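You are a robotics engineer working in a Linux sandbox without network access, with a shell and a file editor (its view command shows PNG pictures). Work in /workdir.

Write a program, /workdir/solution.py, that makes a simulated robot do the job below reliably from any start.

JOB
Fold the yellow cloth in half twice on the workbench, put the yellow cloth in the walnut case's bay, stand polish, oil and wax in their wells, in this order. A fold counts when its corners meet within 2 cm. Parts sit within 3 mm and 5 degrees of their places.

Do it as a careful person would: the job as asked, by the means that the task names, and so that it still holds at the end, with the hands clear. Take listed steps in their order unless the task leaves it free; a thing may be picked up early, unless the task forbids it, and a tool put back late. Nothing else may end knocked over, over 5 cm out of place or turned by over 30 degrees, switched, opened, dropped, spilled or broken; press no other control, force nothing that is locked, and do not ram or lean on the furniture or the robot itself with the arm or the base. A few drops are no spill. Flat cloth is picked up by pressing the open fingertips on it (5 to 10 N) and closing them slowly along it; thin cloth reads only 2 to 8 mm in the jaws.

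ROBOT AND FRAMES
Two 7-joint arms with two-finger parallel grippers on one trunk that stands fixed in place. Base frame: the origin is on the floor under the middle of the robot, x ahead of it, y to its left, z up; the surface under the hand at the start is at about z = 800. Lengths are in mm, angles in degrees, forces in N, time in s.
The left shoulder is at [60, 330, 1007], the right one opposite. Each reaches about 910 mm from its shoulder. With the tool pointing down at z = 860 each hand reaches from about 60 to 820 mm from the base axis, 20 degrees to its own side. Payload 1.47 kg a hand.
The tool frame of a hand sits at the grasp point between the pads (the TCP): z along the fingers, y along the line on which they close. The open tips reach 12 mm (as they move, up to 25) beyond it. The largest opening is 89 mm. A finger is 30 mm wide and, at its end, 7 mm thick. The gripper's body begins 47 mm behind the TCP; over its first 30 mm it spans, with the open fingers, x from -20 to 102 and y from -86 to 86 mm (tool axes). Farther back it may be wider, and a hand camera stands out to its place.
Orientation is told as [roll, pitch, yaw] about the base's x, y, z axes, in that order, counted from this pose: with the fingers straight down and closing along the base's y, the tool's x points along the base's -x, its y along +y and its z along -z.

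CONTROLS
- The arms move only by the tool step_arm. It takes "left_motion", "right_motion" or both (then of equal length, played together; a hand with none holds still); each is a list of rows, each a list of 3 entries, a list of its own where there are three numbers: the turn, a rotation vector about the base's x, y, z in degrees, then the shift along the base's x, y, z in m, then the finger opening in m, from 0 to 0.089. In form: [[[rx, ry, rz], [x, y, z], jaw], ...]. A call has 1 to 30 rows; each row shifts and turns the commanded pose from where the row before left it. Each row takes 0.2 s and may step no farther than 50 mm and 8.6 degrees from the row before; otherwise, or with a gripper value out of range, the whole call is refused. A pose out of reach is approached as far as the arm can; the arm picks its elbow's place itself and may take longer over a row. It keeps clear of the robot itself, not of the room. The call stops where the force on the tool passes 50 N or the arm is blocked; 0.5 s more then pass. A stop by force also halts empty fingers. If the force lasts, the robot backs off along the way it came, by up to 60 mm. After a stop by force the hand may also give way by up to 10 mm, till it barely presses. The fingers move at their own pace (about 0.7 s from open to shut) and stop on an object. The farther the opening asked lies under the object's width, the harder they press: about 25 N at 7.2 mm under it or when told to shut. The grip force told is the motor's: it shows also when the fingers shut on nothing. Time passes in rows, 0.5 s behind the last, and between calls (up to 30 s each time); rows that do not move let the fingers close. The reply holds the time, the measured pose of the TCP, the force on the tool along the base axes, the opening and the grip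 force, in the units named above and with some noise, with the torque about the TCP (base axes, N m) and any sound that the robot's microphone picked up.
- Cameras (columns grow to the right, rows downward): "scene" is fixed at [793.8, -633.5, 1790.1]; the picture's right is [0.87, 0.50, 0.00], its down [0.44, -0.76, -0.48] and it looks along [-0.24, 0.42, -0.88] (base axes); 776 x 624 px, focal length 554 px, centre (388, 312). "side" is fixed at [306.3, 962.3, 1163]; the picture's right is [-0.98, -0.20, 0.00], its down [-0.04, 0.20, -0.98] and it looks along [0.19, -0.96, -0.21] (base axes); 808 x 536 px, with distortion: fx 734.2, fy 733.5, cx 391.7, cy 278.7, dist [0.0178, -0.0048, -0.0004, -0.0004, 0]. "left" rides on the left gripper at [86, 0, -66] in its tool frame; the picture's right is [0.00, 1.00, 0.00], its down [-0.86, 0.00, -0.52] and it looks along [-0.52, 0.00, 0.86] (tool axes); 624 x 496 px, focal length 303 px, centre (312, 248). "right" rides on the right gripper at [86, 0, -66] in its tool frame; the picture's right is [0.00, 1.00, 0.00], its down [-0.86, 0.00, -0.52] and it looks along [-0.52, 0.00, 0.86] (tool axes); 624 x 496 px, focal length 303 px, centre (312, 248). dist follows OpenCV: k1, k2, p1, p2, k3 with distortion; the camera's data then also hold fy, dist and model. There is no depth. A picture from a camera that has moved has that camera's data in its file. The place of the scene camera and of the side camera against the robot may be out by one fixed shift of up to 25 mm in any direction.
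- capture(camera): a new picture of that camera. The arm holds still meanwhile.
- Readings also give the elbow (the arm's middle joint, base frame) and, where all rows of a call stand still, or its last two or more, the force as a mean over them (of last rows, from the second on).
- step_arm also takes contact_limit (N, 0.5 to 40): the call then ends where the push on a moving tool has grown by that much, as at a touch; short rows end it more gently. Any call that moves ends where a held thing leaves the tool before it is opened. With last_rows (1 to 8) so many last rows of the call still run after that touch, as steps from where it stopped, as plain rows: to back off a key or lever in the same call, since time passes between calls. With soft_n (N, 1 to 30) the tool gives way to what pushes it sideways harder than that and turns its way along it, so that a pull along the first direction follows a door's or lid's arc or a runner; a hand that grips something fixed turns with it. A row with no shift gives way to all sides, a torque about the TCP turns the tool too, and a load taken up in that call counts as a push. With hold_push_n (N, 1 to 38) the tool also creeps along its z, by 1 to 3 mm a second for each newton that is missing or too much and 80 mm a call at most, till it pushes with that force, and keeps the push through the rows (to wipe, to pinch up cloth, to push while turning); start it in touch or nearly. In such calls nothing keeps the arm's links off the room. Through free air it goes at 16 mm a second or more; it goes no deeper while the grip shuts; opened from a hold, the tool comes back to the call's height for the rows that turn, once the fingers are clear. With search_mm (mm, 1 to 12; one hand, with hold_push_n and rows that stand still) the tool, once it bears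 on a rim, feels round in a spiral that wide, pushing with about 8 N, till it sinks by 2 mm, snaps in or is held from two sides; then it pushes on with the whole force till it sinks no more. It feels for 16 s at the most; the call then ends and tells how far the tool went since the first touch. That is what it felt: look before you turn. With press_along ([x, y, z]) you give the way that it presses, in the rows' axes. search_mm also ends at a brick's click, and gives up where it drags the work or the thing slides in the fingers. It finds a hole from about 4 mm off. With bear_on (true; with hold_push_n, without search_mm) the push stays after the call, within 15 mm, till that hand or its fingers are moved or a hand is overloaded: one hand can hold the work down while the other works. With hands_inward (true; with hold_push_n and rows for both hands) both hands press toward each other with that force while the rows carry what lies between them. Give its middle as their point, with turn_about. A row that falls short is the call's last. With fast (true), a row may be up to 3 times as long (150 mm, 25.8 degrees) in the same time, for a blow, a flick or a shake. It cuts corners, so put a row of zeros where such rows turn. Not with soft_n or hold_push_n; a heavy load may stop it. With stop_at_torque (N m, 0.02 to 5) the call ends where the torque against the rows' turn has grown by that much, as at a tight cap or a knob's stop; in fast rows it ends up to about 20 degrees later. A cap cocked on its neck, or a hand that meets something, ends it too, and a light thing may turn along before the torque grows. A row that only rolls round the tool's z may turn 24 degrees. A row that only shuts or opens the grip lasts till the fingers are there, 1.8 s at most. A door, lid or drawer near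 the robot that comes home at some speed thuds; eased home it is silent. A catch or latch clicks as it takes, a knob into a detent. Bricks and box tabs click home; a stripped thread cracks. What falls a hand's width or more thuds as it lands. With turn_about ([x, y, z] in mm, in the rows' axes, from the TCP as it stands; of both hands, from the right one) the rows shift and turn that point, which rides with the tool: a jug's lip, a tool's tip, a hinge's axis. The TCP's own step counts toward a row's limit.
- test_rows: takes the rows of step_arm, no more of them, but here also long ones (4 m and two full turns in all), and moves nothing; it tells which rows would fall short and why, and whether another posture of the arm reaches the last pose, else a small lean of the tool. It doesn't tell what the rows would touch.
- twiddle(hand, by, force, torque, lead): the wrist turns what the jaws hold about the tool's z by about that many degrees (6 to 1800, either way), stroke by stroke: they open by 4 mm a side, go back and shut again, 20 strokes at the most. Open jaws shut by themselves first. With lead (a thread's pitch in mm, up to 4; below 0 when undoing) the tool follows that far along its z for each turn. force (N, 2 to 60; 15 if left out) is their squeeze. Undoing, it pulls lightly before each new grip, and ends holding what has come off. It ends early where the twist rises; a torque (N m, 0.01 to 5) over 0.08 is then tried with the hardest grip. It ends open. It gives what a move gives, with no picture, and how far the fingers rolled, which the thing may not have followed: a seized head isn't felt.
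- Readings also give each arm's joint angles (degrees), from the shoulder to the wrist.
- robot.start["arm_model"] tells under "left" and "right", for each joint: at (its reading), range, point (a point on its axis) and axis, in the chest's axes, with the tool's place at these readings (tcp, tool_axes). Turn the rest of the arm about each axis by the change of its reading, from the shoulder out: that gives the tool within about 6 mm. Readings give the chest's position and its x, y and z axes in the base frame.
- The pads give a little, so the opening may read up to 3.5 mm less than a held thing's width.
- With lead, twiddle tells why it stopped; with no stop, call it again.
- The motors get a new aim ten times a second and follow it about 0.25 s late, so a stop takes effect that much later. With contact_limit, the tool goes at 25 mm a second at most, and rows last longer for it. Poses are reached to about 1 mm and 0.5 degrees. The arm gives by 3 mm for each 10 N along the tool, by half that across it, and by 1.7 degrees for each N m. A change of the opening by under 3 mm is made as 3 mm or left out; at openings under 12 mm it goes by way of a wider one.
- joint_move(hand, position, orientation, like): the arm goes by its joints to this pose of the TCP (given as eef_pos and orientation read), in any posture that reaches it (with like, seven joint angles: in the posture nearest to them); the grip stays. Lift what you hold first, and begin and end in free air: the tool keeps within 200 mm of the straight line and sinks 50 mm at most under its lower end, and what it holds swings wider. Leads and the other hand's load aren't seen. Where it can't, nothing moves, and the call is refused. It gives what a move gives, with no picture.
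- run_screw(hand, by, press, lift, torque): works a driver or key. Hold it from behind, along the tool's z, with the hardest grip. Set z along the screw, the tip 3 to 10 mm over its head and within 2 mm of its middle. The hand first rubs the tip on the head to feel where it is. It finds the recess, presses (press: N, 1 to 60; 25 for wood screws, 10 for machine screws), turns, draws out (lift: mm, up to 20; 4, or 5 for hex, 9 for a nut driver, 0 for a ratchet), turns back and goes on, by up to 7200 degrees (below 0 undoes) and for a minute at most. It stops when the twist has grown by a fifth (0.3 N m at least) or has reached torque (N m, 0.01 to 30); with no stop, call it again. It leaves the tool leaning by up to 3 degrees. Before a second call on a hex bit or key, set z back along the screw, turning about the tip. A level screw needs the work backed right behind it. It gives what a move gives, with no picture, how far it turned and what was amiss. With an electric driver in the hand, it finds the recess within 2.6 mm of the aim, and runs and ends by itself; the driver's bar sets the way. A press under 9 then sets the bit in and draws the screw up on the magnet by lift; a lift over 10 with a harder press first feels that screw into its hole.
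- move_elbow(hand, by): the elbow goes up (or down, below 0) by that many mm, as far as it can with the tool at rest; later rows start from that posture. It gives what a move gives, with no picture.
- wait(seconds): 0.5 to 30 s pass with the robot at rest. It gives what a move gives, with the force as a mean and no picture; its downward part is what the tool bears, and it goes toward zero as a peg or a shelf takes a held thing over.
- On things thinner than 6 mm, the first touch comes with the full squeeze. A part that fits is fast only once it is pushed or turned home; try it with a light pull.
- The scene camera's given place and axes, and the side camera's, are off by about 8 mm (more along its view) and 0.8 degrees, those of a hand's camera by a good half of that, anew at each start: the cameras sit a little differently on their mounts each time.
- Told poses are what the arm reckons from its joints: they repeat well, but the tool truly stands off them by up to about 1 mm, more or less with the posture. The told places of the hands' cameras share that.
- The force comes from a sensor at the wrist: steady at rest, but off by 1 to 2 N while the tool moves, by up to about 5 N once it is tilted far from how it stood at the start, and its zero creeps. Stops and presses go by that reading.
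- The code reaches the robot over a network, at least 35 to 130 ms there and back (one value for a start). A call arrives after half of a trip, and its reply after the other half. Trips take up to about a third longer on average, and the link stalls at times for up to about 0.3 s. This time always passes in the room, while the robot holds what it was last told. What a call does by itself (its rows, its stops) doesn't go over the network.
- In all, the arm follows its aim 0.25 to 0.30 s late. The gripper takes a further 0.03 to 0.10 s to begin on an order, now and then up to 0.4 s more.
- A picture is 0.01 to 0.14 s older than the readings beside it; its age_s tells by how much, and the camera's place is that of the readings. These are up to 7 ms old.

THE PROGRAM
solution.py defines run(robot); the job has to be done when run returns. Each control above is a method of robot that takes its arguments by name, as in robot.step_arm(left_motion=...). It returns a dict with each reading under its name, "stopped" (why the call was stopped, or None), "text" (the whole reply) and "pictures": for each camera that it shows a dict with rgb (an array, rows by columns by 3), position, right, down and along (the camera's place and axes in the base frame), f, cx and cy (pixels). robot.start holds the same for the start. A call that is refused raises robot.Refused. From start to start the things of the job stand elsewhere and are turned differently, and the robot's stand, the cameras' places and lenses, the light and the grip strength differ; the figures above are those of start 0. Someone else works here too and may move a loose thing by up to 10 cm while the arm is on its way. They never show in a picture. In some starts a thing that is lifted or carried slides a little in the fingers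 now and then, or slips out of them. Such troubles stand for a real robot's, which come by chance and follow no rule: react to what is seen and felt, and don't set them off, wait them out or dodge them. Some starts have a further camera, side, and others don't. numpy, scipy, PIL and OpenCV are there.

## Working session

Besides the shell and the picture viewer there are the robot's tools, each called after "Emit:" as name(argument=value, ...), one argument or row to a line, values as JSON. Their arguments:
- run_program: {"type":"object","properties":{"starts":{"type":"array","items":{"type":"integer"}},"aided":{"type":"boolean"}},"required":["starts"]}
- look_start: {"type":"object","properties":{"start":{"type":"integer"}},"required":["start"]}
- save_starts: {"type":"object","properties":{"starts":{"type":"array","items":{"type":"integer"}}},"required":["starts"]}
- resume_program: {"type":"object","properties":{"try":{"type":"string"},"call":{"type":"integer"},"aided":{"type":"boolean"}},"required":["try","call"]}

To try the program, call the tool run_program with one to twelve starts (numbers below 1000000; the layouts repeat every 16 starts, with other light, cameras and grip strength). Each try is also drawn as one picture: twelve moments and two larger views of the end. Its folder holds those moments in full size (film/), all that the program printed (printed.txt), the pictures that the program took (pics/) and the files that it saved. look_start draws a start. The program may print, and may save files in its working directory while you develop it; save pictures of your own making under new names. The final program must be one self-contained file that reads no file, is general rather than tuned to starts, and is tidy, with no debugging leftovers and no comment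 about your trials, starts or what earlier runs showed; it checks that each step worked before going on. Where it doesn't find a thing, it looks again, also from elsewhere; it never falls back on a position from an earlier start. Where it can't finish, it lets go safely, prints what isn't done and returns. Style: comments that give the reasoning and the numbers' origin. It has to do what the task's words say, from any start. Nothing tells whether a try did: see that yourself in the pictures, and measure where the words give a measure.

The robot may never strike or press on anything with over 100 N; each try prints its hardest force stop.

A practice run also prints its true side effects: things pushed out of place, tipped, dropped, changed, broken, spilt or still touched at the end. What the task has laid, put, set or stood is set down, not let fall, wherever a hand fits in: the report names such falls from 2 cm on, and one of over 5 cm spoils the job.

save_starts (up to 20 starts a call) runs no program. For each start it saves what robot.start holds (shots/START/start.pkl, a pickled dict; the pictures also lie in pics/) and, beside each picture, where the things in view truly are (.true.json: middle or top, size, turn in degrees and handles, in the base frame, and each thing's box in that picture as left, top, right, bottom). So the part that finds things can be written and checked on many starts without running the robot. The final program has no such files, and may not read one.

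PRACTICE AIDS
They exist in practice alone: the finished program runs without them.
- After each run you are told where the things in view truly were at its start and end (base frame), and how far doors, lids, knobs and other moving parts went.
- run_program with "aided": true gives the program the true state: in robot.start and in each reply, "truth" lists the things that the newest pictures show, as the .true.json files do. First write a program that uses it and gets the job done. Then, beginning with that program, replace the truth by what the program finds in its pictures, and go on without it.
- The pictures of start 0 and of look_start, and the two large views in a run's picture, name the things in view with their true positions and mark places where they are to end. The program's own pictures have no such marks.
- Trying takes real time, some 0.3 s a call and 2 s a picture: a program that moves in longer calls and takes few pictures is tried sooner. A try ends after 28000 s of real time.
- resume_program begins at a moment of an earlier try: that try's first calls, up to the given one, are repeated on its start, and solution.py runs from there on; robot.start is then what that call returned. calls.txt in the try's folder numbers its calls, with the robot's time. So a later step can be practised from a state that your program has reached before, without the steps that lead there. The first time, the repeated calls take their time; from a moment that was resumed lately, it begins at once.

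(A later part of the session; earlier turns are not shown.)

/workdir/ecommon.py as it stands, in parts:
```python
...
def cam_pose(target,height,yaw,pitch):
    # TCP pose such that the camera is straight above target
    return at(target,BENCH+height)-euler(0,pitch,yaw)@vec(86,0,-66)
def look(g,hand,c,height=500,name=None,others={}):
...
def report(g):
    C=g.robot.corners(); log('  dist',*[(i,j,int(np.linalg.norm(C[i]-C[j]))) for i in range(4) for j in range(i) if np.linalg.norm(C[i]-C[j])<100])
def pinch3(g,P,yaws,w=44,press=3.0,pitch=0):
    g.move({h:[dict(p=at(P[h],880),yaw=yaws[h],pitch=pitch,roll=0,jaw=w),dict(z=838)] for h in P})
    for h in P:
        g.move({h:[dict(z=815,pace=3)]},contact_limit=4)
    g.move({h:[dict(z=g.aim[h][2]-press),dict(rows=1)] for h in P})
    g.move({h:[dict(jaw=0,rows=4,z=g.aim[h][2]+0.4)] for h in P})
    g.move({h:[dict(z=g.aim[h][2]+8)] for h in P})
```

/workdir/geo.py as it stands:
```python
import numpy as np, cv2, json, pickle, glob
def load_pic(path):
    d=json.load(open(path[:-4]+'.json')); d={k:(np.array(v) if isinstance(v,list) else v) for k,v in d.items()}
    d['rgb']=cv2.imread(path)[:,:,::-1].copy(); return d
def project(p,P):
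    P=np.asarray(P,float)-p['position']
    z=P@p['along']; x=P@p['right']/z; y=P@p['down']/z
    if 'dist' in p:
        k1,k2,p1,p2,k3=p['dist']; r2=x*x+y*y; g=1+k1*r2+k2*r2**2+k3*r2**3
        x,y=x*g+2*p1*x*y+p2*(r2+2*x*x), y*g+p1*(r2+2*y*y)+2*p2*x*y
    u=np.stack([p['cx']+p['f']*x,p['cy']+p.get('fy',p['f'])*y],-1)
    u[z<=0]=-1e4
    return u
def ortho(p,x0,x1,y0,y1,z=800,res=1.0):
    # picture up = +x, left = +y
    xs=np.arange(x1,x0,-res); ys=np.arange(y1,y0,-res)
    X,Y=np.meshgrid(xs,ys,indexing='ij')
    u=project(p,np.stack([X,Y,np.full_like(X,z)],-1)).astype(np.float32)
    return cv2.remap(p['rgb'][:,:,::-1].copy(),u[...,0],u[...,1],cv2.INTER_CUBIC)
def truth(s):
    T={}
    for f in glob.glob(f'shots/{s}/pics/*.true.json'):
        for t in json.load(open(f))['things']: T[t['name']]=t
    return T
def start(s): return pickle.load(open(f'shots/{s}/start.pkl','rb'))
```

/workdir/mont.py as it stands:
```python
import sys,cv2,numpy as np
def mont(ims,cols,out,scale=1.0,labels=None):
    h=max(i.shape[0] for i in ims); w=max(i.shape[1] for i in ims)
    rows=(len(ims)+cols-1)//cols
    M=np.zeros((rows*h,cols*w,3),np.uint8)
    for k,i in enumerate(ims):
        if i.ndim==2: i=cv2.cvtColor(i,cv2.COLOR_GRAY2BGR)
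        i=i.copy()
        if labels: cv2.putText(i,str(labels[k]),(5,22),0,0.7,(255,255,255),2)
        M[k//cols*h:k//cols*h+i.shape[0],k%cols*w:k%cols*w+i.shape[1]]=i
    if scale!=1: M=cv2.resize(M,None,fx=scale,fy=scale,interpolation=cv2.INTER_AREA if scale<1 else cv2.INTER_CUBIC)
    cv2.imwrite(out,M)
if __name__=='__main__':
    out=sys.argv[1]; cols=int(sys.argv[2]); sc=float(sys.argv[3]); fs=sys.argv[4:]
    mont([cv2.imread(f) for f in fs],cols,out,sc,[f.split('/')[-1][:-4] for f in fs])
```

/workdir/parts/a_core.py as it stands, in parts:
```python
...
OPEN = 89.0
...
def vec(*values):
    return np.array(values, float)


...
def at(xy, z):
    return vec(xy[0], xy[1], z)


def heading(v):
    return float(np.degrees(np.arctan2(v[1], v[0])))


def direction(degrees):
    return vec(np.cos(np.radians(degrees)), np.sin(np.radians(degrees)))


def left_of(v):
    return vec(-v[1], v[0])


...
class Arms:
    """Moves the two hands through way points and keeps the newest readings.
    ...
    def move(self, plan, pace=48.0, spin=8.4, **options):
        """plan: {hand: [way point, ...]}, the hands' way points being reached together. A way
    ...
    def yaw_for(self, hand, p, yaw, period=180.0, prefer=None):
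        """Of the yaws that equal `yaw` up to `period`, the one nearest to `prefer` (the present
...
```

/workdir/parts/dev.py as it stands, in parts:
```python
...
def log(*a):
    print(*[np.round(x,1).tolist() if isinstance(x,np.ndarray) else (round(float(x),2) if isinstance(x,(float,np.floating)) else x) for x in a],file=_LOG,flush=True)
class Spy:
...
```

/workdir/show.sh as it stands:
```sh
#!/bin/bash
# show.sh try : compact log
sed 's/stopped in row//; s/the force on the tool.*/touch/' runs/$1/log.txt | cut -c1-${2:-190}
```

Emit:
resume_program(
  try="008_start14",
  call=69,
  aided=true,
)

```text
start 14: the program ran to its end; ended at 198 s after 21 calls; force stops 0; side effects: none; picture: runs/009_start14/film.png
truly, at the start (base frame, mm): yellow cloth middle [618.0, 313.0, 825.0], its own corners [[671.0, 320.0, 801.0], [614.0, 402.0, 801.0], [674.0, 351.0, 827.0], [574.0, 215.0, 806.0]], 19% lying open; workbench top [510.0, 20.0, 802.0], turned -90.0 degrees; walnut case's bay top [604.0, -192.0, 812.0], turned -93.0 degrees; walnut case middle [602.0, -232.0, 818.0], turned -93.0 degrees; guitar polish bottle middle [666.0, -430.0, 854.0], turned -89.0 degrees; fretboard oil bottle middle [592.0, -427.0, 846.0], turned -86.0 degrees; fret wax tin middle [517.0, -424.0, 822.0], turned -93.0 degrees; drill chuck middle [700.0, -750.0, 1132.0], turned to -0.2 degrees (shut 0.0, open 360.0); drill quill middle [700.0, -750.0, 1240.0], slid to 48.6 (shut 0.0, open 60.0); plywood board middle [678.0, -751.0, 977.0], turned -91.0 degrees; grip mat middle [685.0, -765.0, 972.0], its own corners [[552.0, -560.0, 972.0], [552.0, -961.0, 972.0], [760.0, -974.0, 972.0], [850.0, -560.0, 972.0]], 100% lying open
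truly, at the end (base frame, mm): yellow cloth middle [479.0, 206.0, 807.0], its own corners [[409.0, 131.0, 801.0], [455.0, 130.0, 801.0], [409.0, 139.0, 802.0], [408.0, 150.0, 802.0]], 25% lying open; workbench top [510.0, 20.0, 802.0], turned -90.0 degrees; walnut case's bay top [604.0, -192.0, 812.0], turned -93.0 degrees; walnut case middle [602.0, -232.0, 818.0], turned -93.0 degrees; guitar polish bottle middle [666.0, -431.0, 854.0], turned -89.0 degrees; fretboard oil bottle middle [592.0, -427.0, 846.0], turned -86.0 degrees; fret wax tin middle [517.0, -424.0, 822.0], turned -93.0 degrees; black neck bolt middle [791.0, 99.0, 840.0], turned -101.0 degrees; cardboard sheet middle [667.0, -155.0, 802.0], turned -92.0 degrees; left bench drawer middle [472.0, 250.0, 678.0], slid to 0.0 (shut 0.0, open 340.0); mahogany trial block middle [791.0, 99.0, 818.0], turned -101.0 degrees; right bench drawer middle [471.0, -330.0, 678.0], slid to 0.0 (shut 0.0, open 340.0); pencil middle [808.0, -72.0, 808.0], turned -85.0 degrees
truly, parts that move: drill chuck turns from 0 (shut) to 360 (open) degrees: -0.2 at the start, -0.2 to -0.2 on the way, -0.2 at the end; drill quill slides from 0 (shut) to 60 (open) mm: 48.6 at the start, 48.6 to 48.6 on the way, 48.6 at the end; right bench drawer slides from 0 (shut) to 340 (open) mm: 0 at the start, 0 to 0 on the way, 0 at the end; left bench drawer slides from 0 (shut) to 340 (open) mm: 0 at the start, 0 to 0 on the way, 0 at the end; vise jaw slides from 0 (shut) to 90 (open) mm: 80 at the start, 80 to 80 on the way, 80 at the end; vise handle turns from 0 (shut) to 8100 (open) degrees: 7200 at the start, 7200 to 7200 on the way, 7200 at the end
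```

```bash
cd /workdir; ./show.sh 009_start14 220; ls runs/009_start14/pics; python3 mont.py v/a.png 4 0.7 runs/009_start14/L0.png runs/009_start14/pics/*.png runs/009_start14/L3.png
```

```text
#1 t=161.3(1s) l[402.5, 139.9, 1112.3] [0, 17, 180] F[-0.4, 0.0, 0.3] w88.8 g0| 
#2 cap left [[575, 143, 811], [540, 151, 808], [282, 137, 801], [287, 146, 803]] 0.48 822.0
  dist (1, 0, 36) (3, 2, 10)
rect [426.0, 207.4] [1.0, 0.0] 297.79 145.72
#3 t=169.4(11s) l[423.1, 308.1, 920.4] [0, 2, -97] F[-0.3, 0.0, 0.3] w48.0 g0| r[418.1, 54.5, 914.6] [0, 0, 116] F[0.2, 0.4, 0.0] w43.2 g0| 
#4 t=171.4(3s) l[425.0, 324.1, 900.9] [0, 0, -89] F[-0.2, 0.2, 0.1] w44.8 g0| r[428.2, 90.2, 901.1] [0, 0, 91] F[0.2, 0.4, 0.0] w43.2 g0| 
left hand would fall short: row 16 (row 16: the arm would meet the other arm; short by 5.0 mm and 0.0 degrees; another posture of the arm reaches the last pose)
#6 t=172.9(2s) l[426.0, 263.7, 838.8] [0, 0, -89] F[-0.2, -0.1, 0.0] w44.8 g0| r[426.2, 150.0, 839.2] [0, 0, 91] F[0.2, 0.1, -0.4] w43.2 g0| 
#7 t=174.8(9s) l[426.7, 263.8, 825.3] [0, 0, -89] F[-0.1, 0.1, 1.4] w43.2 g0|  7 (left hand): touch
#8 t=176.9(8s) r[427.2, 151.0, 824.9] [0, 0, 91] F[0.1, 0.5, 0.9] w43.2 g1|  7 (right hand): touch
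#9 t=177.9(5s) l[427.1, 263.6, 825.1] [0, 0, -89] F[-1.6, 0.9, 6.6] w43.5 g1| r[427.2, 150.8, 824.6] [0, 0, 91] F[-0.1, -0.6, 4.7] w43.2 g1| 
#10 t=185.2(28s) l[428.3, 262.7, 826.2] [0, 0, -89] F[-1.4, -1.8, 7.4] w2.4 g7| r[427.3, 151.6, 825.8] [0, 0, 91] F[0.7, 2.3, 4.7] w3.5 g8| 
#11 t=186.0(5s) l[426.0, 263.8, 830.5] [0, 0, -89] F[0.0, -1.6, 0.1] w1.9 g5| r[426.7, 150.5, 830.5] [0, 0, 91] F[0.2, 1.7, 0.0] w3.5 g8| 
#12 cap left [[554, 140, 810], [520, 145, 809], [302, 137, 801], [300, 149, 801]] 0.43 822.0
#13 cap right [[554, 140, 810], [520, 145, 809], [302, 137, 801], [300, 149, 801]] 0.43 822.0
#14 t=188.6(15s) l[345.1, 262.2, 995.3] [0, 0, -89] F[0.0, -0.2, -0.1] w1.9 g5| r[346.9, 149.1, 994.4] [0, 0, 91] F[0.0, 0.3, -0.1] w3.5 g8| 
#15 cap side [[377, 134, 842], [368, 131, 863], [356, 142, 841], [361, 149, 840]] 0.08 986.0
#16 t=192.4(26s) l[534.7, 266.0, 837.7] [0, 0, -89] F[-0.6, -0.4, -0.1] w1.9 g6| r[536.2, 153.4, 837.6] [0, 0, 91] F[0.1, 0.3, 0.3] w3.5 g8| 
#17 cap left [[409, 131, 801], [455, 130, 801], [409, 139, 802], [409, 150, 802]] 0.23 830.0
#18 cap right [[409, 131, 801], [455, 130, 801], [409, 139, 802], [409, 150, 802]] 0.23 830.0
#19 t=194.4(9s) l[533.9, 266.1, 899.9] [0, 0, -89] F[-0.2, 0.1, -0.1] w40.0 g0| r[535.8, 153.4, 898.8] [0, 0, 91] F[-0.1, 0.2, -0.8] w39.7 g0| 
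#20 t=198.0(4s) l[463.8, 78.2, 1012.2] [0, 17, -90] F[0.1, 0.2, 0.3] w88.8 g0| r[330.6, -300.5, 1049.6] [0, 0, 91] F[-0.2, 0.2, -0.4] w39.7 g0| 
#21 cap left [[409, 131, 801], [455, 130, 801], [409, 139, 802], [408, 150, 802]] 0.25 825.0
  dist (1, 0, 46) (2, 0, 8) (2, 1, 46) (3, 0, 19) (3, 1, 51) (3, 2, 11)
095_left.json
095_left.png
097_left.json
097_left.png
109_left.json
109_left.png
110_right.json
110_right.png
112_side.json
112_side.png
114_left.json
114_left.png
115_right.json
115_right.png
119_left.json
119_left.png
```

View /workdir/v/a.png

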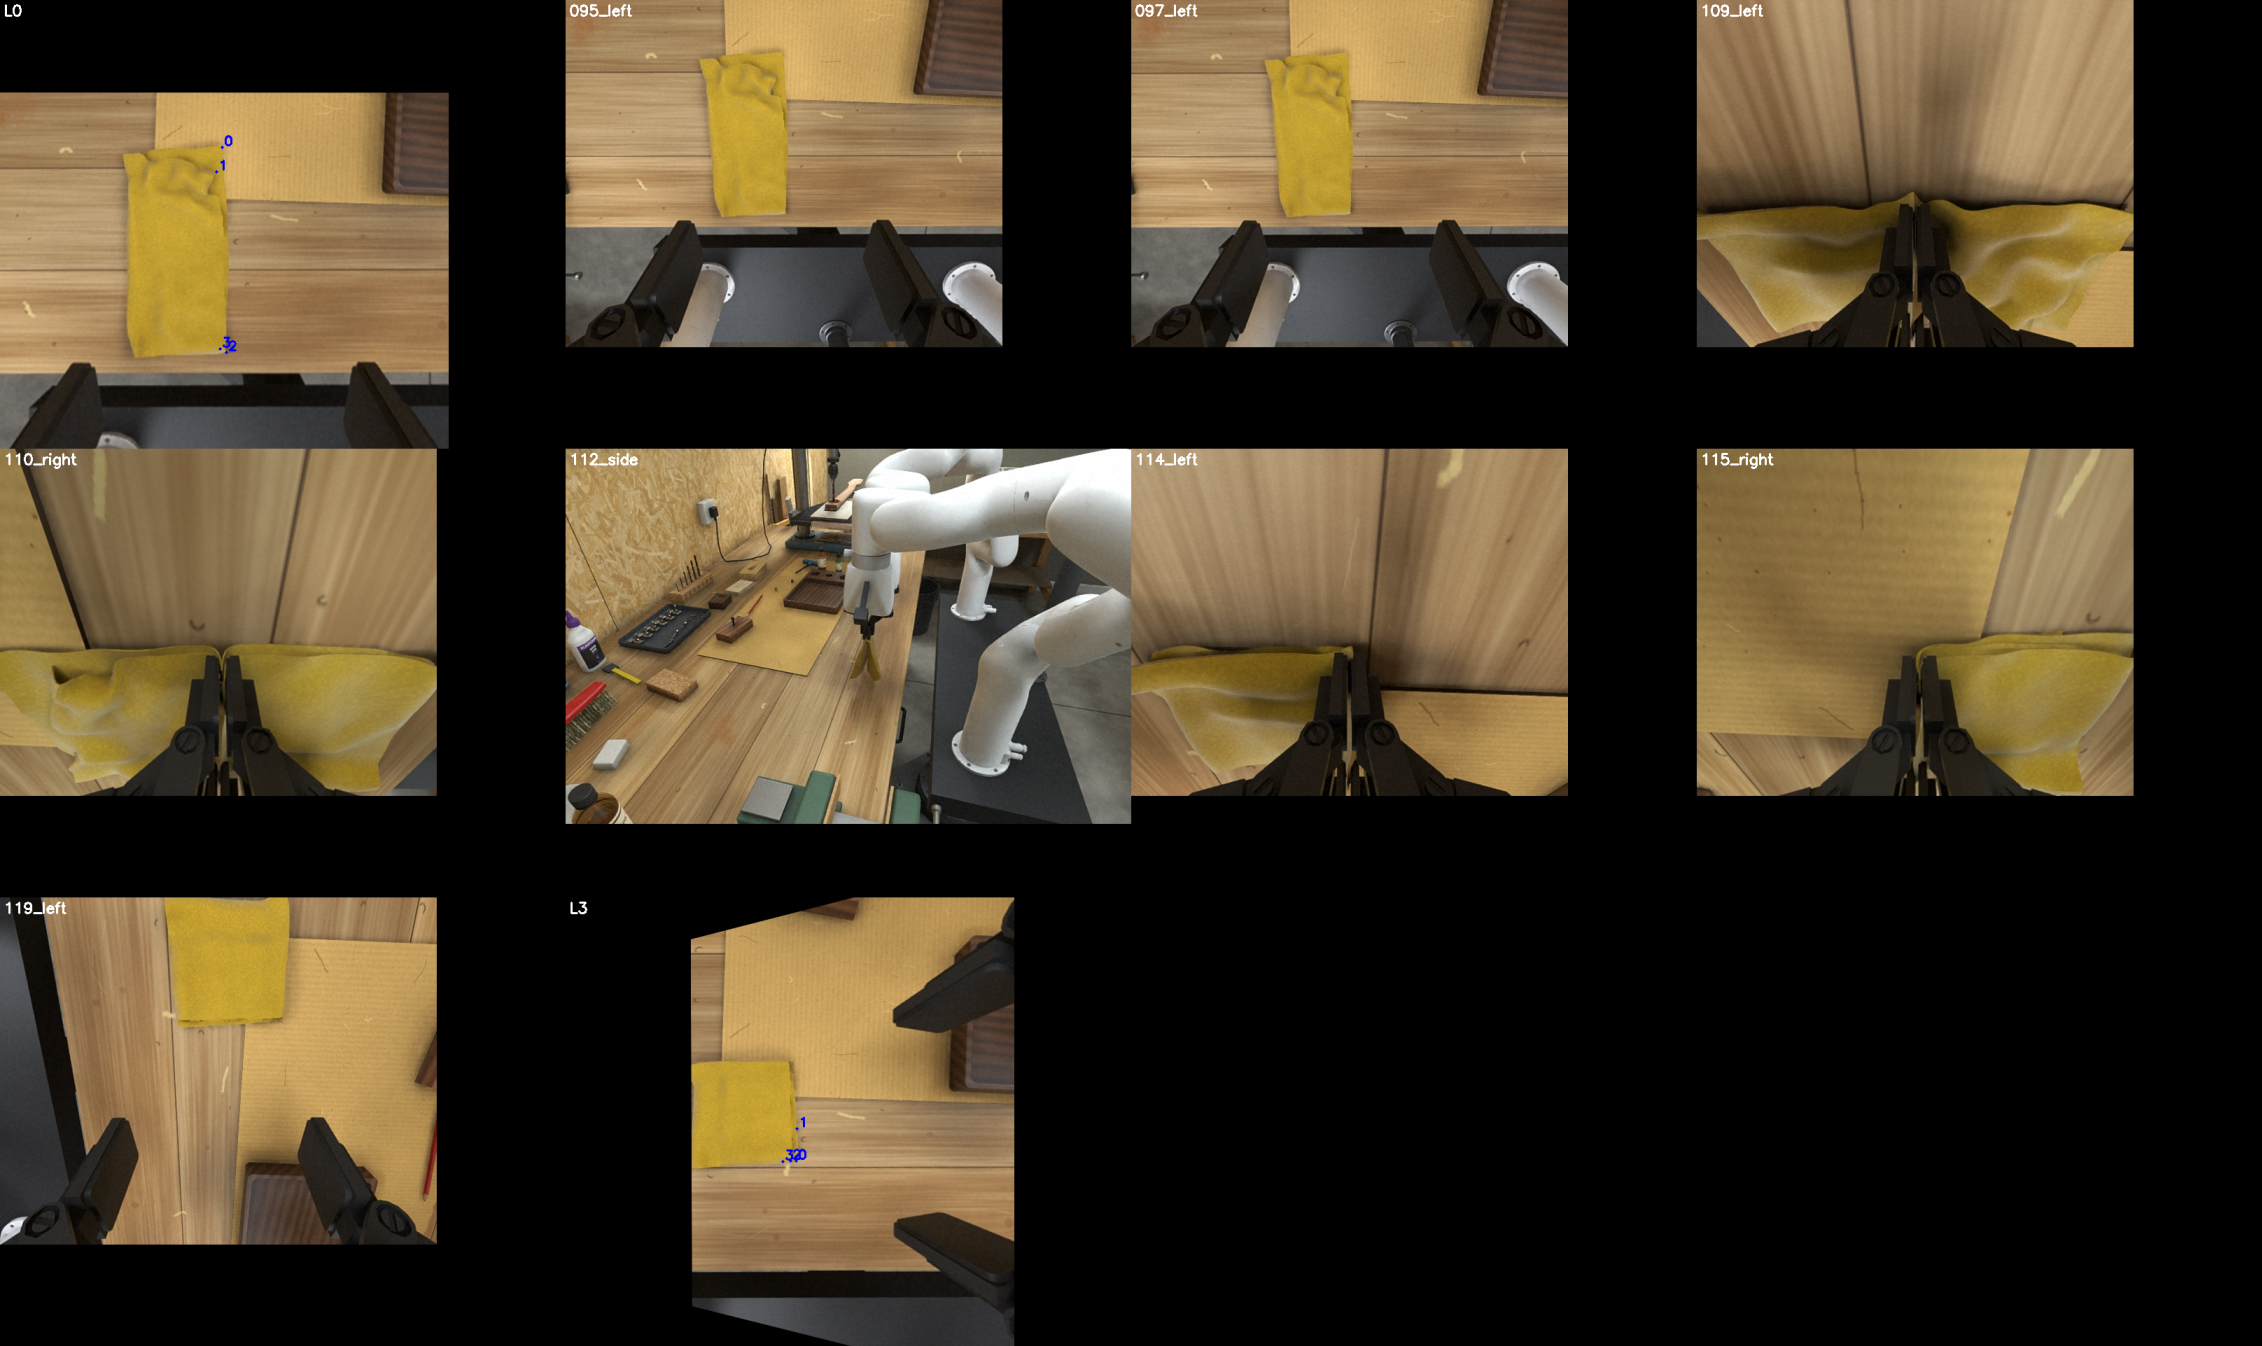

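```bash
cd /workdir; python3 - <<'EOF'
import cv2,mont
fs=['runs/008_start14/pics/'+n+'.png' for n in ('075_left','084_left','085_right','090_left','091_right')]
ims=[cv2.imread(f) for f in fs]
ims[0]=cv2.resize(ims[0][20:330,130:520],None,fx=1.6,fy=1.6,interpolation=cv2.INTER_CUBIC)
a=cv2.imread('runs/009_start14/pics/097_left.png'); ims.append(cv2.resize(a[50:174,170:326],None,fx=4,fy=4,interpolation=cv2.INTER_CUBIC))
mont.mont(ims,3,'v/a.png',1.0)
EOF
```

```text
(no output)
```

View /workdir/v/a.png

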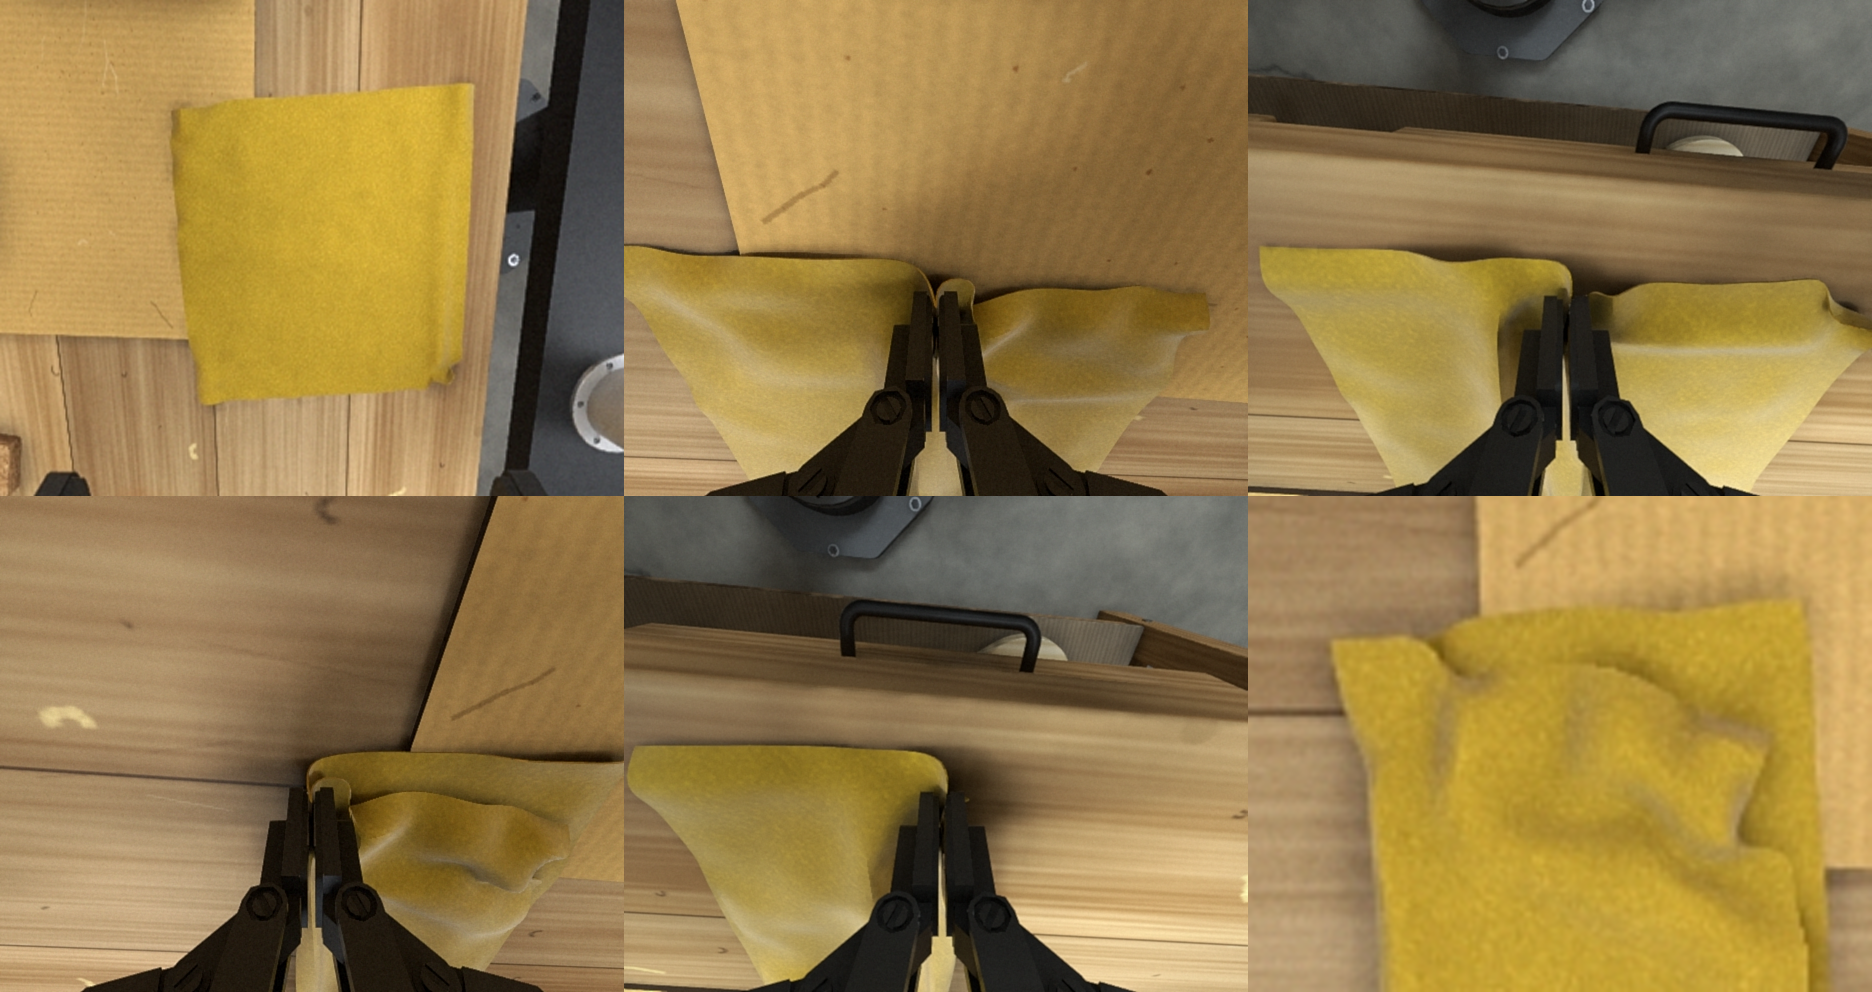

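```bash
cd /workdir; python3 - <<'EOF'
import geo,numpy as np,json
for s in range(16):
    T=geo.truth(s); 
    w=T['workbench']['top']; c=T['walnut case']['centre']; cl=T.get('yellow cloth',{}).get('centre')
    x0=w[0]-260; y0=c[1]+142; bay=np.array([c[0],c[1]+40])
    st=geo.start(s)
    print(s,'x0',x0,'y0',y0,'bay',bay,'L->bay %.0f'%np.linalg.norm(bay-[60,330]),'R->bay %.0f'%np.linalg.norm(bay-[60,-330]),'cloth',cl,'L',np.round(st['left_eef_pos']),'R',np.round(st['right_eef_pos']), list(st['pictures']))
T=geo.truth(0)
for k in T:
    if any(w in k for w in ('case','bottle','tin','cloth','well','goal')): print(json.dumps(T[k]))
EOF
```

```text
0 x0 200.0 y0 -172.0 bay [ 558. -274.] L->bay 783 R->bay 501 cloth [577.0, 200.0, 822.0] L [ 497.   71. 1136.] R [ 445. -461. 1066.] ['scene', 'right', 'left', 'side']
1 x0 200.0 y0 -123.0 bay [ 561. -225.] L->bay 748 R->bay 512 cloth [592.0, 291.0, 824.0] L [ 320.   27. 1138.] R [ 365. -284. 1145.] ['scene', 'right', 'left', 'side']
2 x0 250.0 y0 -82.0 bay [ 621. -184.] L->bay 761 R->bay 580 cloth [652.0, 329.0, 820.0] L [ 377.  108. 1095.] R [ 299. -652. 1066.] ['scene', 'right', 'left', 'side']
3 x0 200.0 y0 -82.0 bay [ 579. -184.] L->bay 730 R->bay 539 cloth [605.0, 319.0, 820.0] L [ 378.  104. 1087.] R [ 294. -654. 1071.] ['scene', 'right', 'left', 'side']
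4 x0 250.0 y0 66.0 bay [618. -36.] L->bay 667 R->bay 631 cloth [609.0, 487.0, 821.0] L [ 408.  218. 1064.] R [ 455. -662. 1095.] ['scene', 'right', 'left', 'side']
5 x0 250.0 y0 -208.0 bay [ 621. -310.] L->bay 851 R->bay 561 cloth [669.0, 200.0, 817.0] L [ 392.   -4. 1119.] R [ 469. -441. 1057.] ['scene', 'right', 'left', 'side']
6 x0 250.0 y0 -81.0 bay [ 614. -183.] L->bay 755 R->bay 573 cloth [651.0, 343.0, 819.0] L [ 384.   77. 1053.] R [ 298. -651. 1068.] ['scene', 'right', 'left', 'side']
7 x0 250.0 y0 -166.0 bay [ 617. -268.] L->bay 817 R->bay 560 cloth [602.0, 224.0, 819.0] L [ 462.   28. 1135.] R [ 253. -681. 1051.] ['scene', 'right', 'left', 'side']
8 x0 200.0 y0 -141.0 bay [ 563. -243.] L->bay 762 R->bay 510 cloth [575.0, 291.0, 822.0] L [ 318.   38. 1155.] R [ 406. -366. 1085.] ['scene', 'right', 'left', 'side']
9 x0 300.0 y0 -220.0 bay [ 657. -322.] L->bay 884 R->bay 597 cloth [680.0, 196.0, 823.0] L [ 462.   15. 1112.] R [ 236. -690. 1067.] ['scene', 'right', 'left', 'side']
10 x0 200.0 y0 -138.0 bay [ 572. -240.] L->bay 766 R->bay 520 cloth [561.0, 266.0, 823.0] L [ 463.   15. 1112.] R [ 264. -674. 1107.] ['scene', 'right', 'left', 'side']
11 x0 250.0 y0 -75.0 bay [ 626. -177.] L->bay 760 R->bay 586 cloth [626.0, 340.0, 820.0] L [ 386.   71. 1121.] R [ 301. -650. 1141.] ['scene', 'right', 'left', 'side']
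12 x0 200.0 y0 -215.0 bay [ 570. -317.] L->bay 824 R->bay 510 cloth [585.0, 186.0, 826.0] L [ 390.  -38. 1087.] R [ 409. -498. 1147.] ['scene', 'right', 'left', 'side']
13 x0 250.0 y0 -64.0 bay [ 613. -166.] L->bay 743 R->bay 577 cloth [637.0, 355.0, 818.0] L [ 372.  123. 1084.] R [ 304. -648. 1057.] ['scene', 'right', 'left', 'side']
14 x0 250.0 y0 -90.0 bay [ 602. -192.] L->bay 752 R->bay 559 cloth [618.0, 313.0, 825.0] L [ 386.   67. 1137.] R [ 294. -655. 1150.] ['scene', 'right', 'left', 'side']
15 x0 200.0 y0 -109.0 bay [ 557. -211.] L->bay 735 R->bay 511 cloth [593.0, 286.0, 818.0] L [ 318.   34. 1155.] R [ 371. -276. 1127.] ['scene', 'right', 'left', 'side']
{"name": "yellow cloth", "centre": [577.0, 200.0, 822.0], "corners": [[607.0, 81.0, 828.0], [599.0, 291.0, 803.0], [542.0, 296.0, 801.0], [578.0, 83.0, 806.0]], "top_z": 852.0, "own_corners": [[623.0, 234.0, 801.0], [542.0, 296.0, 801.0], [626.0, 258.0, 815.0], [552.0, 113.0, 805.0]], "lies_open": 0.21, "box": [313, 163, 477, 241]}
{"name": "walnut case's bay", "top": [559.0, -274.0, 812.0], "size": [190.0, 184.0], "yaw": -92.0}
{"name": "walnut case", "centre": [558.0, -314.0, 818.0], "size": [284.0, 200.0, 28.0], "yaw": -92.0, "tilt": 0, "foot_top_z": [804.0, 832.0], "box": [0, 116, 154, 266]}
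{"name": "guitar polish bottle", "centre": [623.0, -512.0, 854.0], "size": [35.0, 35.0, 100.0], "yaw": -89.0, "tilt": 0, "foot_top_z": [804.0, 904.0]}
{"name": "fretboard oil bottle", "centre": [548.0, -509.0, 846.0], "size": [27.0, 27.0, 85.0], "yaw": -86.0, "tilt": 0, "foot_top_z": [804.0, 889.0]}
{"name": "fret wax tin", "centre": [473.0, -506.0, 822.0], "size": [48.0, 48.0, 37.0], "yaw": -92.0, "tilt": 0, "foot_top_z": [804.0, 841.0]}
```

```bash
cd /workdir; tail -2 runs/009_start14/calls.txt; cat > e9.py <<'EOF'
def rect(o):
    (cx,cy),(a,b),ang=cv2.minAreaRect(o.astype(np.float32)); e=direction(ang)
    if a<b: a,b,e=b,a,left_of(e)
    return vec(cx,cy),e,a,b
def run(robot):
    robot=Spy(robot); g=Arms(robot)
    g.move({'left':[dict(p=vec(380,400,1050))]})
    robot.capture(camera='scene'); m=vec(479,206)
    g.move({'right':[dict(p=cam_pose(m,300,180,17),yaw=180,pitch=17,roll=0,jaw=OPEN)]})
    o=look(g,'right',m,300,'L0'); report(g)
    m,d,a,b=rect(o); log('rect',m,d,a,b)
    if abs(d[0])<0.7: d,a,b=left_of(d),b,a
    d=d*np.sign(d[0]); e=left_of(d)
    P={'right':m+d*(a/2-10)}
    pinch3(g,P,{'right':g.yaw_for('right',m,heading(e),180,prefer=270)},w=36)
    robot.capture(camera='right')
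    bay=vec(604,-192); u=direction(-3); yaw=g.aim['right'][5]-3-heading(d)
    p=P['right']
    g.move({'right':[dict(p=at(p-d*20,900)),dict(p=at(p-d*70,1010)),dict(rows=2)]})
    robot.capture(camera='side')
    g.move({'right':[dict(p=at(bay-u*135,1010),yaw=yaw),dict(z=975),dict(rows=2)]})
    robot.capture(camera='scene')
    g.move({'right':[dict(p=at(bay-u*60,965),pace=20),dict(p=at(bay+u*35,875),pace=20),dict(p=at(bay+u*58,846),pace=15)]})
    robot.capture(camera='right')
    g.move({'right':[dict(jaw=30),dict(z=900)]})
    look(g,'right',bay,300,'L3'); report(g)
EOF
cat parts/a_core.py parts/dev.py ecommon.py e9.py > solution.py
```

```text
89 198.0 s step_arm
90 198.1 s capture
```

Emit:
resume_program(
  try="009_start14",
  call=90,
  aided=true,
)

```text
start 14: the program ran to its end; ended at 231 s after 20 calls; force stops 0; side effects: none; picture: runs/010_start14/film.png
truly, at the start (base frame, mm): yellow cloth middle [618.0, 313.0, 825.0], its own corners [[671.0, 320.0, 801.0], [614.0, 402.0, 801.0], [674.0, 351.0, 827.0], [574.0, 215.0, 806.0]], 19% lying open; workbench top [510.0, 20.0, 802.0], turned -90.0 degrees; walnut case's bay top [604.0, -192.0, 812.0], turned -93.0 degrees; walnut case middle [602.0, -232.0, 818.0], turned -93.0 degrees; guitar polish bottle middle [666.0, -430.0, 854.0], turned -89.0 degrees; fretboard oil bottle middle [592.0, -427.0, 846.0], turned -86.0 degrees; fret wax tin middle [517.0, -424.0, 822.0], turned -93.0 degrees; drill chuck middle [700.0, -750.0, 1132.0], turned to -0.2 degrees (shut 0.0, open 360.0); drill quill middle [700.0, -750.0, 1240.0], slid to 48.6 (shut 0.0, open 60.0); plywood board middle [678.0, -751.0, 977.0], turned -91.0 degrees; grip mat middle [685.0, -765.0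, 972.0], its own corners [[552.0, -560.0, 972.0], [552.0, -961.0, 972.0], [760.0, -974.0, 972.0], [850.0, -560.0, 972.0]], 100% lying open
truly, at the end (base frame, mm): yellow cloth middle [567.0, -166.0, 825.0], its own corners [[490.0, -42.0, 807.0], [535.0, -264.0, 812.0], [539.0, -276.0, 812.0], [473.0, -95.0, 832.0]], 32% lying open; workbench top [510.0, 20.0, 802.0], turned -90.0 degrees; walnut case's bay top [604.0, -192.0, 812.0], turned -93.0 degrees; walnut case middle [602.0, -232.0, 818.0], turned -93.0 degrees; guitar polish bottle middle [666.0, -431.0, 854.0], turned -89.0 degrees; fretboard oil bottle middle [592.0, -427.0, 846.0], turned -86.0 degrees; fret wax tin middle [517.0, -424.0, 822.0], turned -93.0 degrees; cardboard sheet middle [667.0, -155.0, 802.0], turned -92.0 degrees; steel threaded insert middle [748.0, -289.0, 810.0], turned -73.0 degrees; brass threaded insert middle [782.0, -206.0, 810.0], turned -73.0 degrees; long hex key middle [743.0, -425.0, 814.0], turned -15.0 degrees; vise jaw middle [258.0, 630.0, 858.0], slid to 80.0 (shut 0.0, open 90.0); pencil middle [808.0, -72.0, 808.0], turned -85.0 degrees; right bench drawer middle [471.0, -330.0, 678.0], slid to 0.0 (shut 0.0, open 340.0); vise handle middle [171.0, 630.0, 840.0], turned to 7200.0 degrees (shut 0.0, open 8100.0); maple offcut middle [925.0, -185.0, 809.0], turned -97.0 degrees
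truly, parts that move: drill chuck turns from 0 (shut) to 360 (open) degrees: -0.2 at the start, -0.2 to -0.2 on the way, -0.2 at the end; drill quill slides from 0 (shut) to 60 (open) mm: 48.6 at the start, 48.6 to 48.6 on the way, 48.6 at the end; right bench drawer slides from 0 (shut) to 340 (open) mm: 0 at the start, 0 to 0 on the way, 0 at the end; left bench drawer slides from 0 (shut) to 340 (open) mm: 0 at the start, 0 to 0 on the way, 0 at the end; vise jaw slides from 0 (shut) to 90 (open) mm: 80 at the start, 80 to 80 on the way, 80 at the end; vise handle turns from 0 (shut) to 8100 (open) degrees: 7200 at the start, 7200 to 7200 on the way, 7200 at the end
```

```bash
cd /workdir; ./show.sh 010_start14 220; python3 mont.py v/a.png 4 0.6 runs/010_start14/L0.png $(ls runs/010_start14/pics/*.png | tail -6) runs/010_start14/L3.png
```

```text
#1 t=200.9(2s) l[380.6, 399.6, 1050.5] [0, 17, -90] F[0.0, 0.2, -0.1] w88.8 g0| 
#2 cap scene [[409, 131, 801], [455, 130, 801], [409, 139, 802], [408, 150, 802]] 0.25 825.0
#3 t=203.9(3s) r[414.7, 206.7, 1010.9] [0, 17, -180] F[-0.2, 0.5, -0.6] w88.8 g0| 
#4 t=205.7(1s) r[414.5, 206.7, 1012.0] [0, 17, -180] F[-0.2, 0.2, -0.1] w88.8 g0| 
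#5 cap right [[409, 131, 801], [455, 130, 801], [409, 139, 802], [408, 150, 802]] 0.25 825.0
  dist (1, 0, 46) (2, 0, 8) (2, 1, 46) (3, 0, 19) (3, 1, 51) (3, 2, 11)
rect [477.4, 204.0] [1.0, 0.0] 152.19 150.99
#6 t=209.1(4s) r[543.0, 207.9, 841.4] [3, 4, -88] F[0.4, 0.6, 0.8] w35.5 g0| 
#7 t=210.7(7s) r[541.6, 207.5, 831.8] [3, 3, -88] F[0.3, 0.8, 1.0] w35.5 g0|  5 (right hand): touch
#8 t=211.8(4s) r[541.7, 207.8, 831.7] [3, 3, -88] F[0.0, 0.1, 4.2] w35.5 g0| 
#9 t=218.6(28s) r[541.5, 208.0, 831.2] [4, 4, -88] F[0.1, 0.3, 3.4] w1.9 g11| 
#10 t=219.4(3s) r[541.1, 207.5, 836.6] [4, 3, -87] F[0.2, 0.4, -0.1] w1.9 g11| 
#11 cap right [[413, 131, 801], [459, 129, 801], [417, 138, 802], [413, 151, 802]] 0.24 834.0
#12 t=221.5(11s) r[473.5, 203.3, 1009.9] [3, 3, -88] F[0.3, 0.4, -0.3] w1.9 g11| 
#13 cap side [[481, 170, 801], [487, 139, 858], [474, 134, 855], [458, 203, 801]] 0.1 997.0
#14 t=224.6(20s) r[468.9, -185.4, 974.9] [0, 0, -93] F[0.2, 0.3, -0.1] w1.9 g11| 
#15 cap scene [[487, -18, 801], [466, -246, 820], [465, -263, 826], [417, -52, 815]] 0.19 963.0
#16 t=228.2(24s) r[662.5, -195.7, 845.0] [0, 0, -93] F[0.0, 0.5, 0.0] w1.9 g11| 
#17 cap right [[490, -43, 807], [535, -264, 812], [539, -276, 812], [476, -89, 845]] 0.3 859.0
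#18 t=229.7(6s) r[661.2, -195.4, 898.8] [0, 0, -93] F[0.2, 0.5, -0.8] w30.1 g0| 
#19 t=231.1(2s) r[604.5, -255.9, 1010.4] [0, 17, -90] F[0.4, 0.3, -0.5] w88.8 g0| 
#20 cap right [[490, -42, 807], [535, -264, 812], [539, -276, 812], [473, -95, 832]] 0.32 858.0
  dist (2, 1, 12) (3, 0, 61)
```

View /workdir/v/a.png

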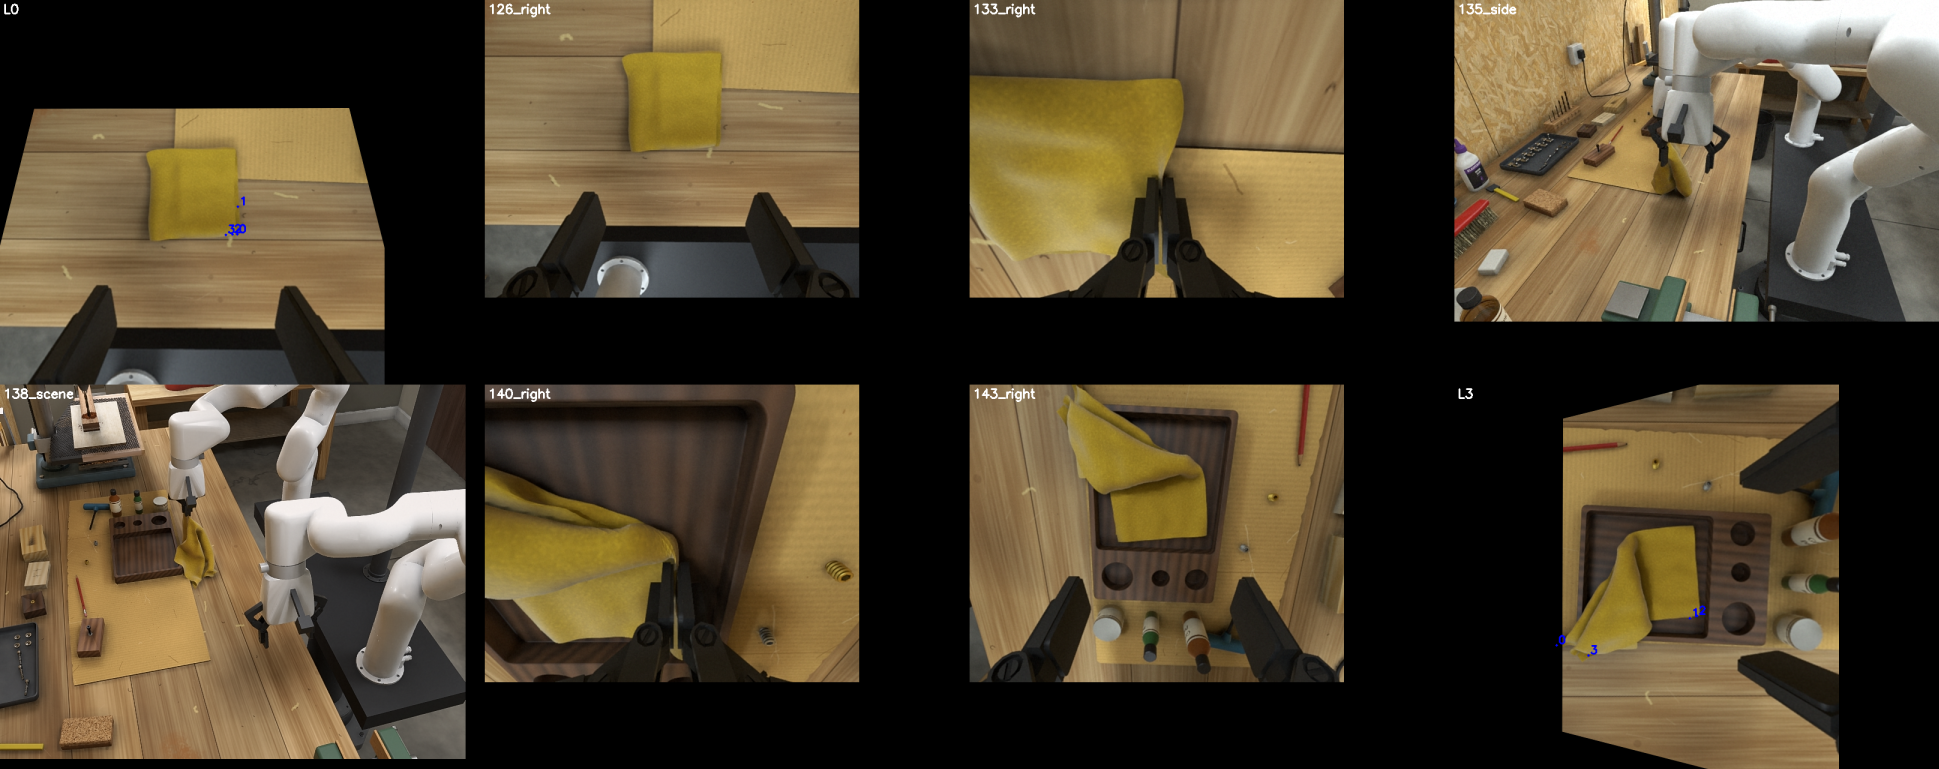

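```bash
cd /workdir; cat > e10.py <<'EOF'
def run(robot):
    robot=Spy(robot); g=Arms(robot); h='left'
    m=vec(478,205); d=direction(SIDE); e=left_of(d)
    yaw=g.yaw_for(h,m,heading(d)-90,180,prefer=180); s=-1 if direction(yaw+90)@d>0 else 1
    p=m+d*INSET
    def pose(z,roll,**k): return dict(p=at(p-direction(yaw+90)*25*np.sin(np.radians(roll*s)),z),roll=roll*s,yaw=yaw,pitch=0,**k)
    g.move({h:[pose(900,R0,jaw=W),pose(845,R0)]})
    g.move({h:[dict(z=812,pace=3)]},contact_limit=5)
    g.move({h:[dict(z=g.aim[h][2]-PRESS),dict(rows=2)]})
    robot.capture(camera=h)
    z=g.aim[h][2]
    g.move({h:[pose(z+1.5,R1,jaw=W/2,rows=3),dict(rows=1)]})
    robot.capture(camera=h)
    g.move({h:[pose(z+2,R2,jaw=0,rows=3),dict(rows=1)]})
    robot.capture(camera=h)
    g.move({h:[dict(p=at(p-d*20,900),roll=0),dict(p=at(p-d*70,1010)),dict(rows=2)]})
    robot.capture(camera='side')
    g.move({h:[dict(z=975),dict(p=at(p-d*20,945),pace=20),dict(p=at(p+d*50,870),pace=20),dict(p=at(p+d*70,838),pace=15)]})
    robot.capture(camera=h)
    g.move({h:[dict(jaw=40),dict(z=900)]})
    look(g,h,m+d*70,300,'L3'); report(g)
EOF
mk(){ (cat parts/a_core.py parts/dev.py ecommon.py; echo "$2"; cat $1) > solution.py; }
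declare -f mk > mk.sh; echo 'mk "$@"' >> mk.sh; chmod +x mk.sh
./mk.sh e10.py "SIDE=0;INSET=45;W=70;R0=5;R1=9;R2=12;PRESS=3"
```

```text
(no output)
```

Emit:
resume_program(
  try="009_start14",
  call=90,
  aided=true,
)

```text
start 14: the program ran to its end; ended at 221 s after 15 calls; force stops 0; side effects: none; picture: runs/011_start14/film.png
truly, at the start (base frame, mm): yellow cloth middle [618.0, 313.0, 825.0], its own corners [[671.0, 320.0, 801.0], [614.0, 402.0, 801.0], [674.0, 351.0, 827.0], [574.0, 215.0, 806.0]], 19% lying open; workbench top [510.0, 20.0, 802.0], turned -90.0 degrees; walnut case's bay top [604.0, -192.0, 812.0], turned -93.0 degrees; walnut case middle [602.0, -232.0, 818.0], turned -93.0 degrees; guitar polish bottle middle [666.0, -430.0, 854.0], turned -89.0 degrees; fretboard oil bottle middle [592.0, -427.0, 846.0], turned -86.0 degrees; fret wax tin middle [517.0, -424.0, 822.0], turned -93.0 degrees; drill chuck middle [700.0, -750.0, 1132.0], turned to -0.2 degrees (shut 0.0, open 360.0); drill quill middle [700.0, -750.0, 1240.0], slid to 48.6 (shut 0.0, open 60.0); plywood board middle [678.0, -751.0, 977.0], turned -91.0 degrees; grip mat middle [685.0, -765.0, 972.0], its own corners [[552.0, -560.0, 972.0], [552.0, -961.0, 972.0], [760.0, -974.0, 972.0], [850.0, -560.0, 972.0]], 100% lying open
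truly, at the end (base frame, mm): yellow cloth middle [556.0, 206.0, 812.0], its own corners [[509.0, 138.0, 804.0], [552.0, 138.0, 804.0], [485.0, 141.0, 805.0], [488.0, 157.0, 805.0]], 24% lying open; workbench top [510.0, 20.0, 802.0], turned -90.0 degrees; walnut case's bay top [594.0, -193.0, 812.0], turned -91.0 degrees; walnut case middle [593.0, -233.0, 818.0], turned -91.0 degrees; guitar polish bottle middle [662.0, -430.0, 854.0], turned -88.0 degrees; fretboard oil bottle middle [587.0, -428.0, 846.0], turned -85.0 degrees; fret wax tin middle [512.0, -426.0, 822.0], turned -91.0 degrees; black neck bolt middle [778.0, 102.0, 840.0], turned -100.0 degrees; mahogany trial block middle [778.0, 102.0, 818.0], turned -100.0 degrees; left bench drawer middle [472.0, 250.0, 678.0], slid to 0.0 (shut 0.0, open 340.0); sanding block middle [820.0, 370.0, 815.0], turned -10.0 degrees; right bench drawer middle [471.0, -330.0, 678.0], slid to 0.0 (shut 0.0, open 340.0); cardboard sheet middle [656.0, -155.0, 802.0], turned -91.0 degrees
truly, parts that move: drill chuck turns from 0 (shut) to 360 (open) degrees: -0.2 at the start, -0.2 to -0.2 on the way, -0.2 at the end; drill quill slides from 0 (shut) to 60 (open) mm: 48.6 at the start, 48.6 to 48.6 on the way, 48.6 at the end; left bench drawer slides from 0 (shut) to 340 (open) mm: 0 at the start, 0 to 0 on the way, 0 at the end; right bench drawer slides from 0 (shut) to 340 (open) mm: 0 at the start, 0 to 0 on the way, 0 at the end
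```

```bash
cd /workdir; ./mk.sh e10.py "SIDE=0;INSET=0;W=60;R0=0;R1=0;R2=0;PRESS=4.5"
```

```text
(no output)
```

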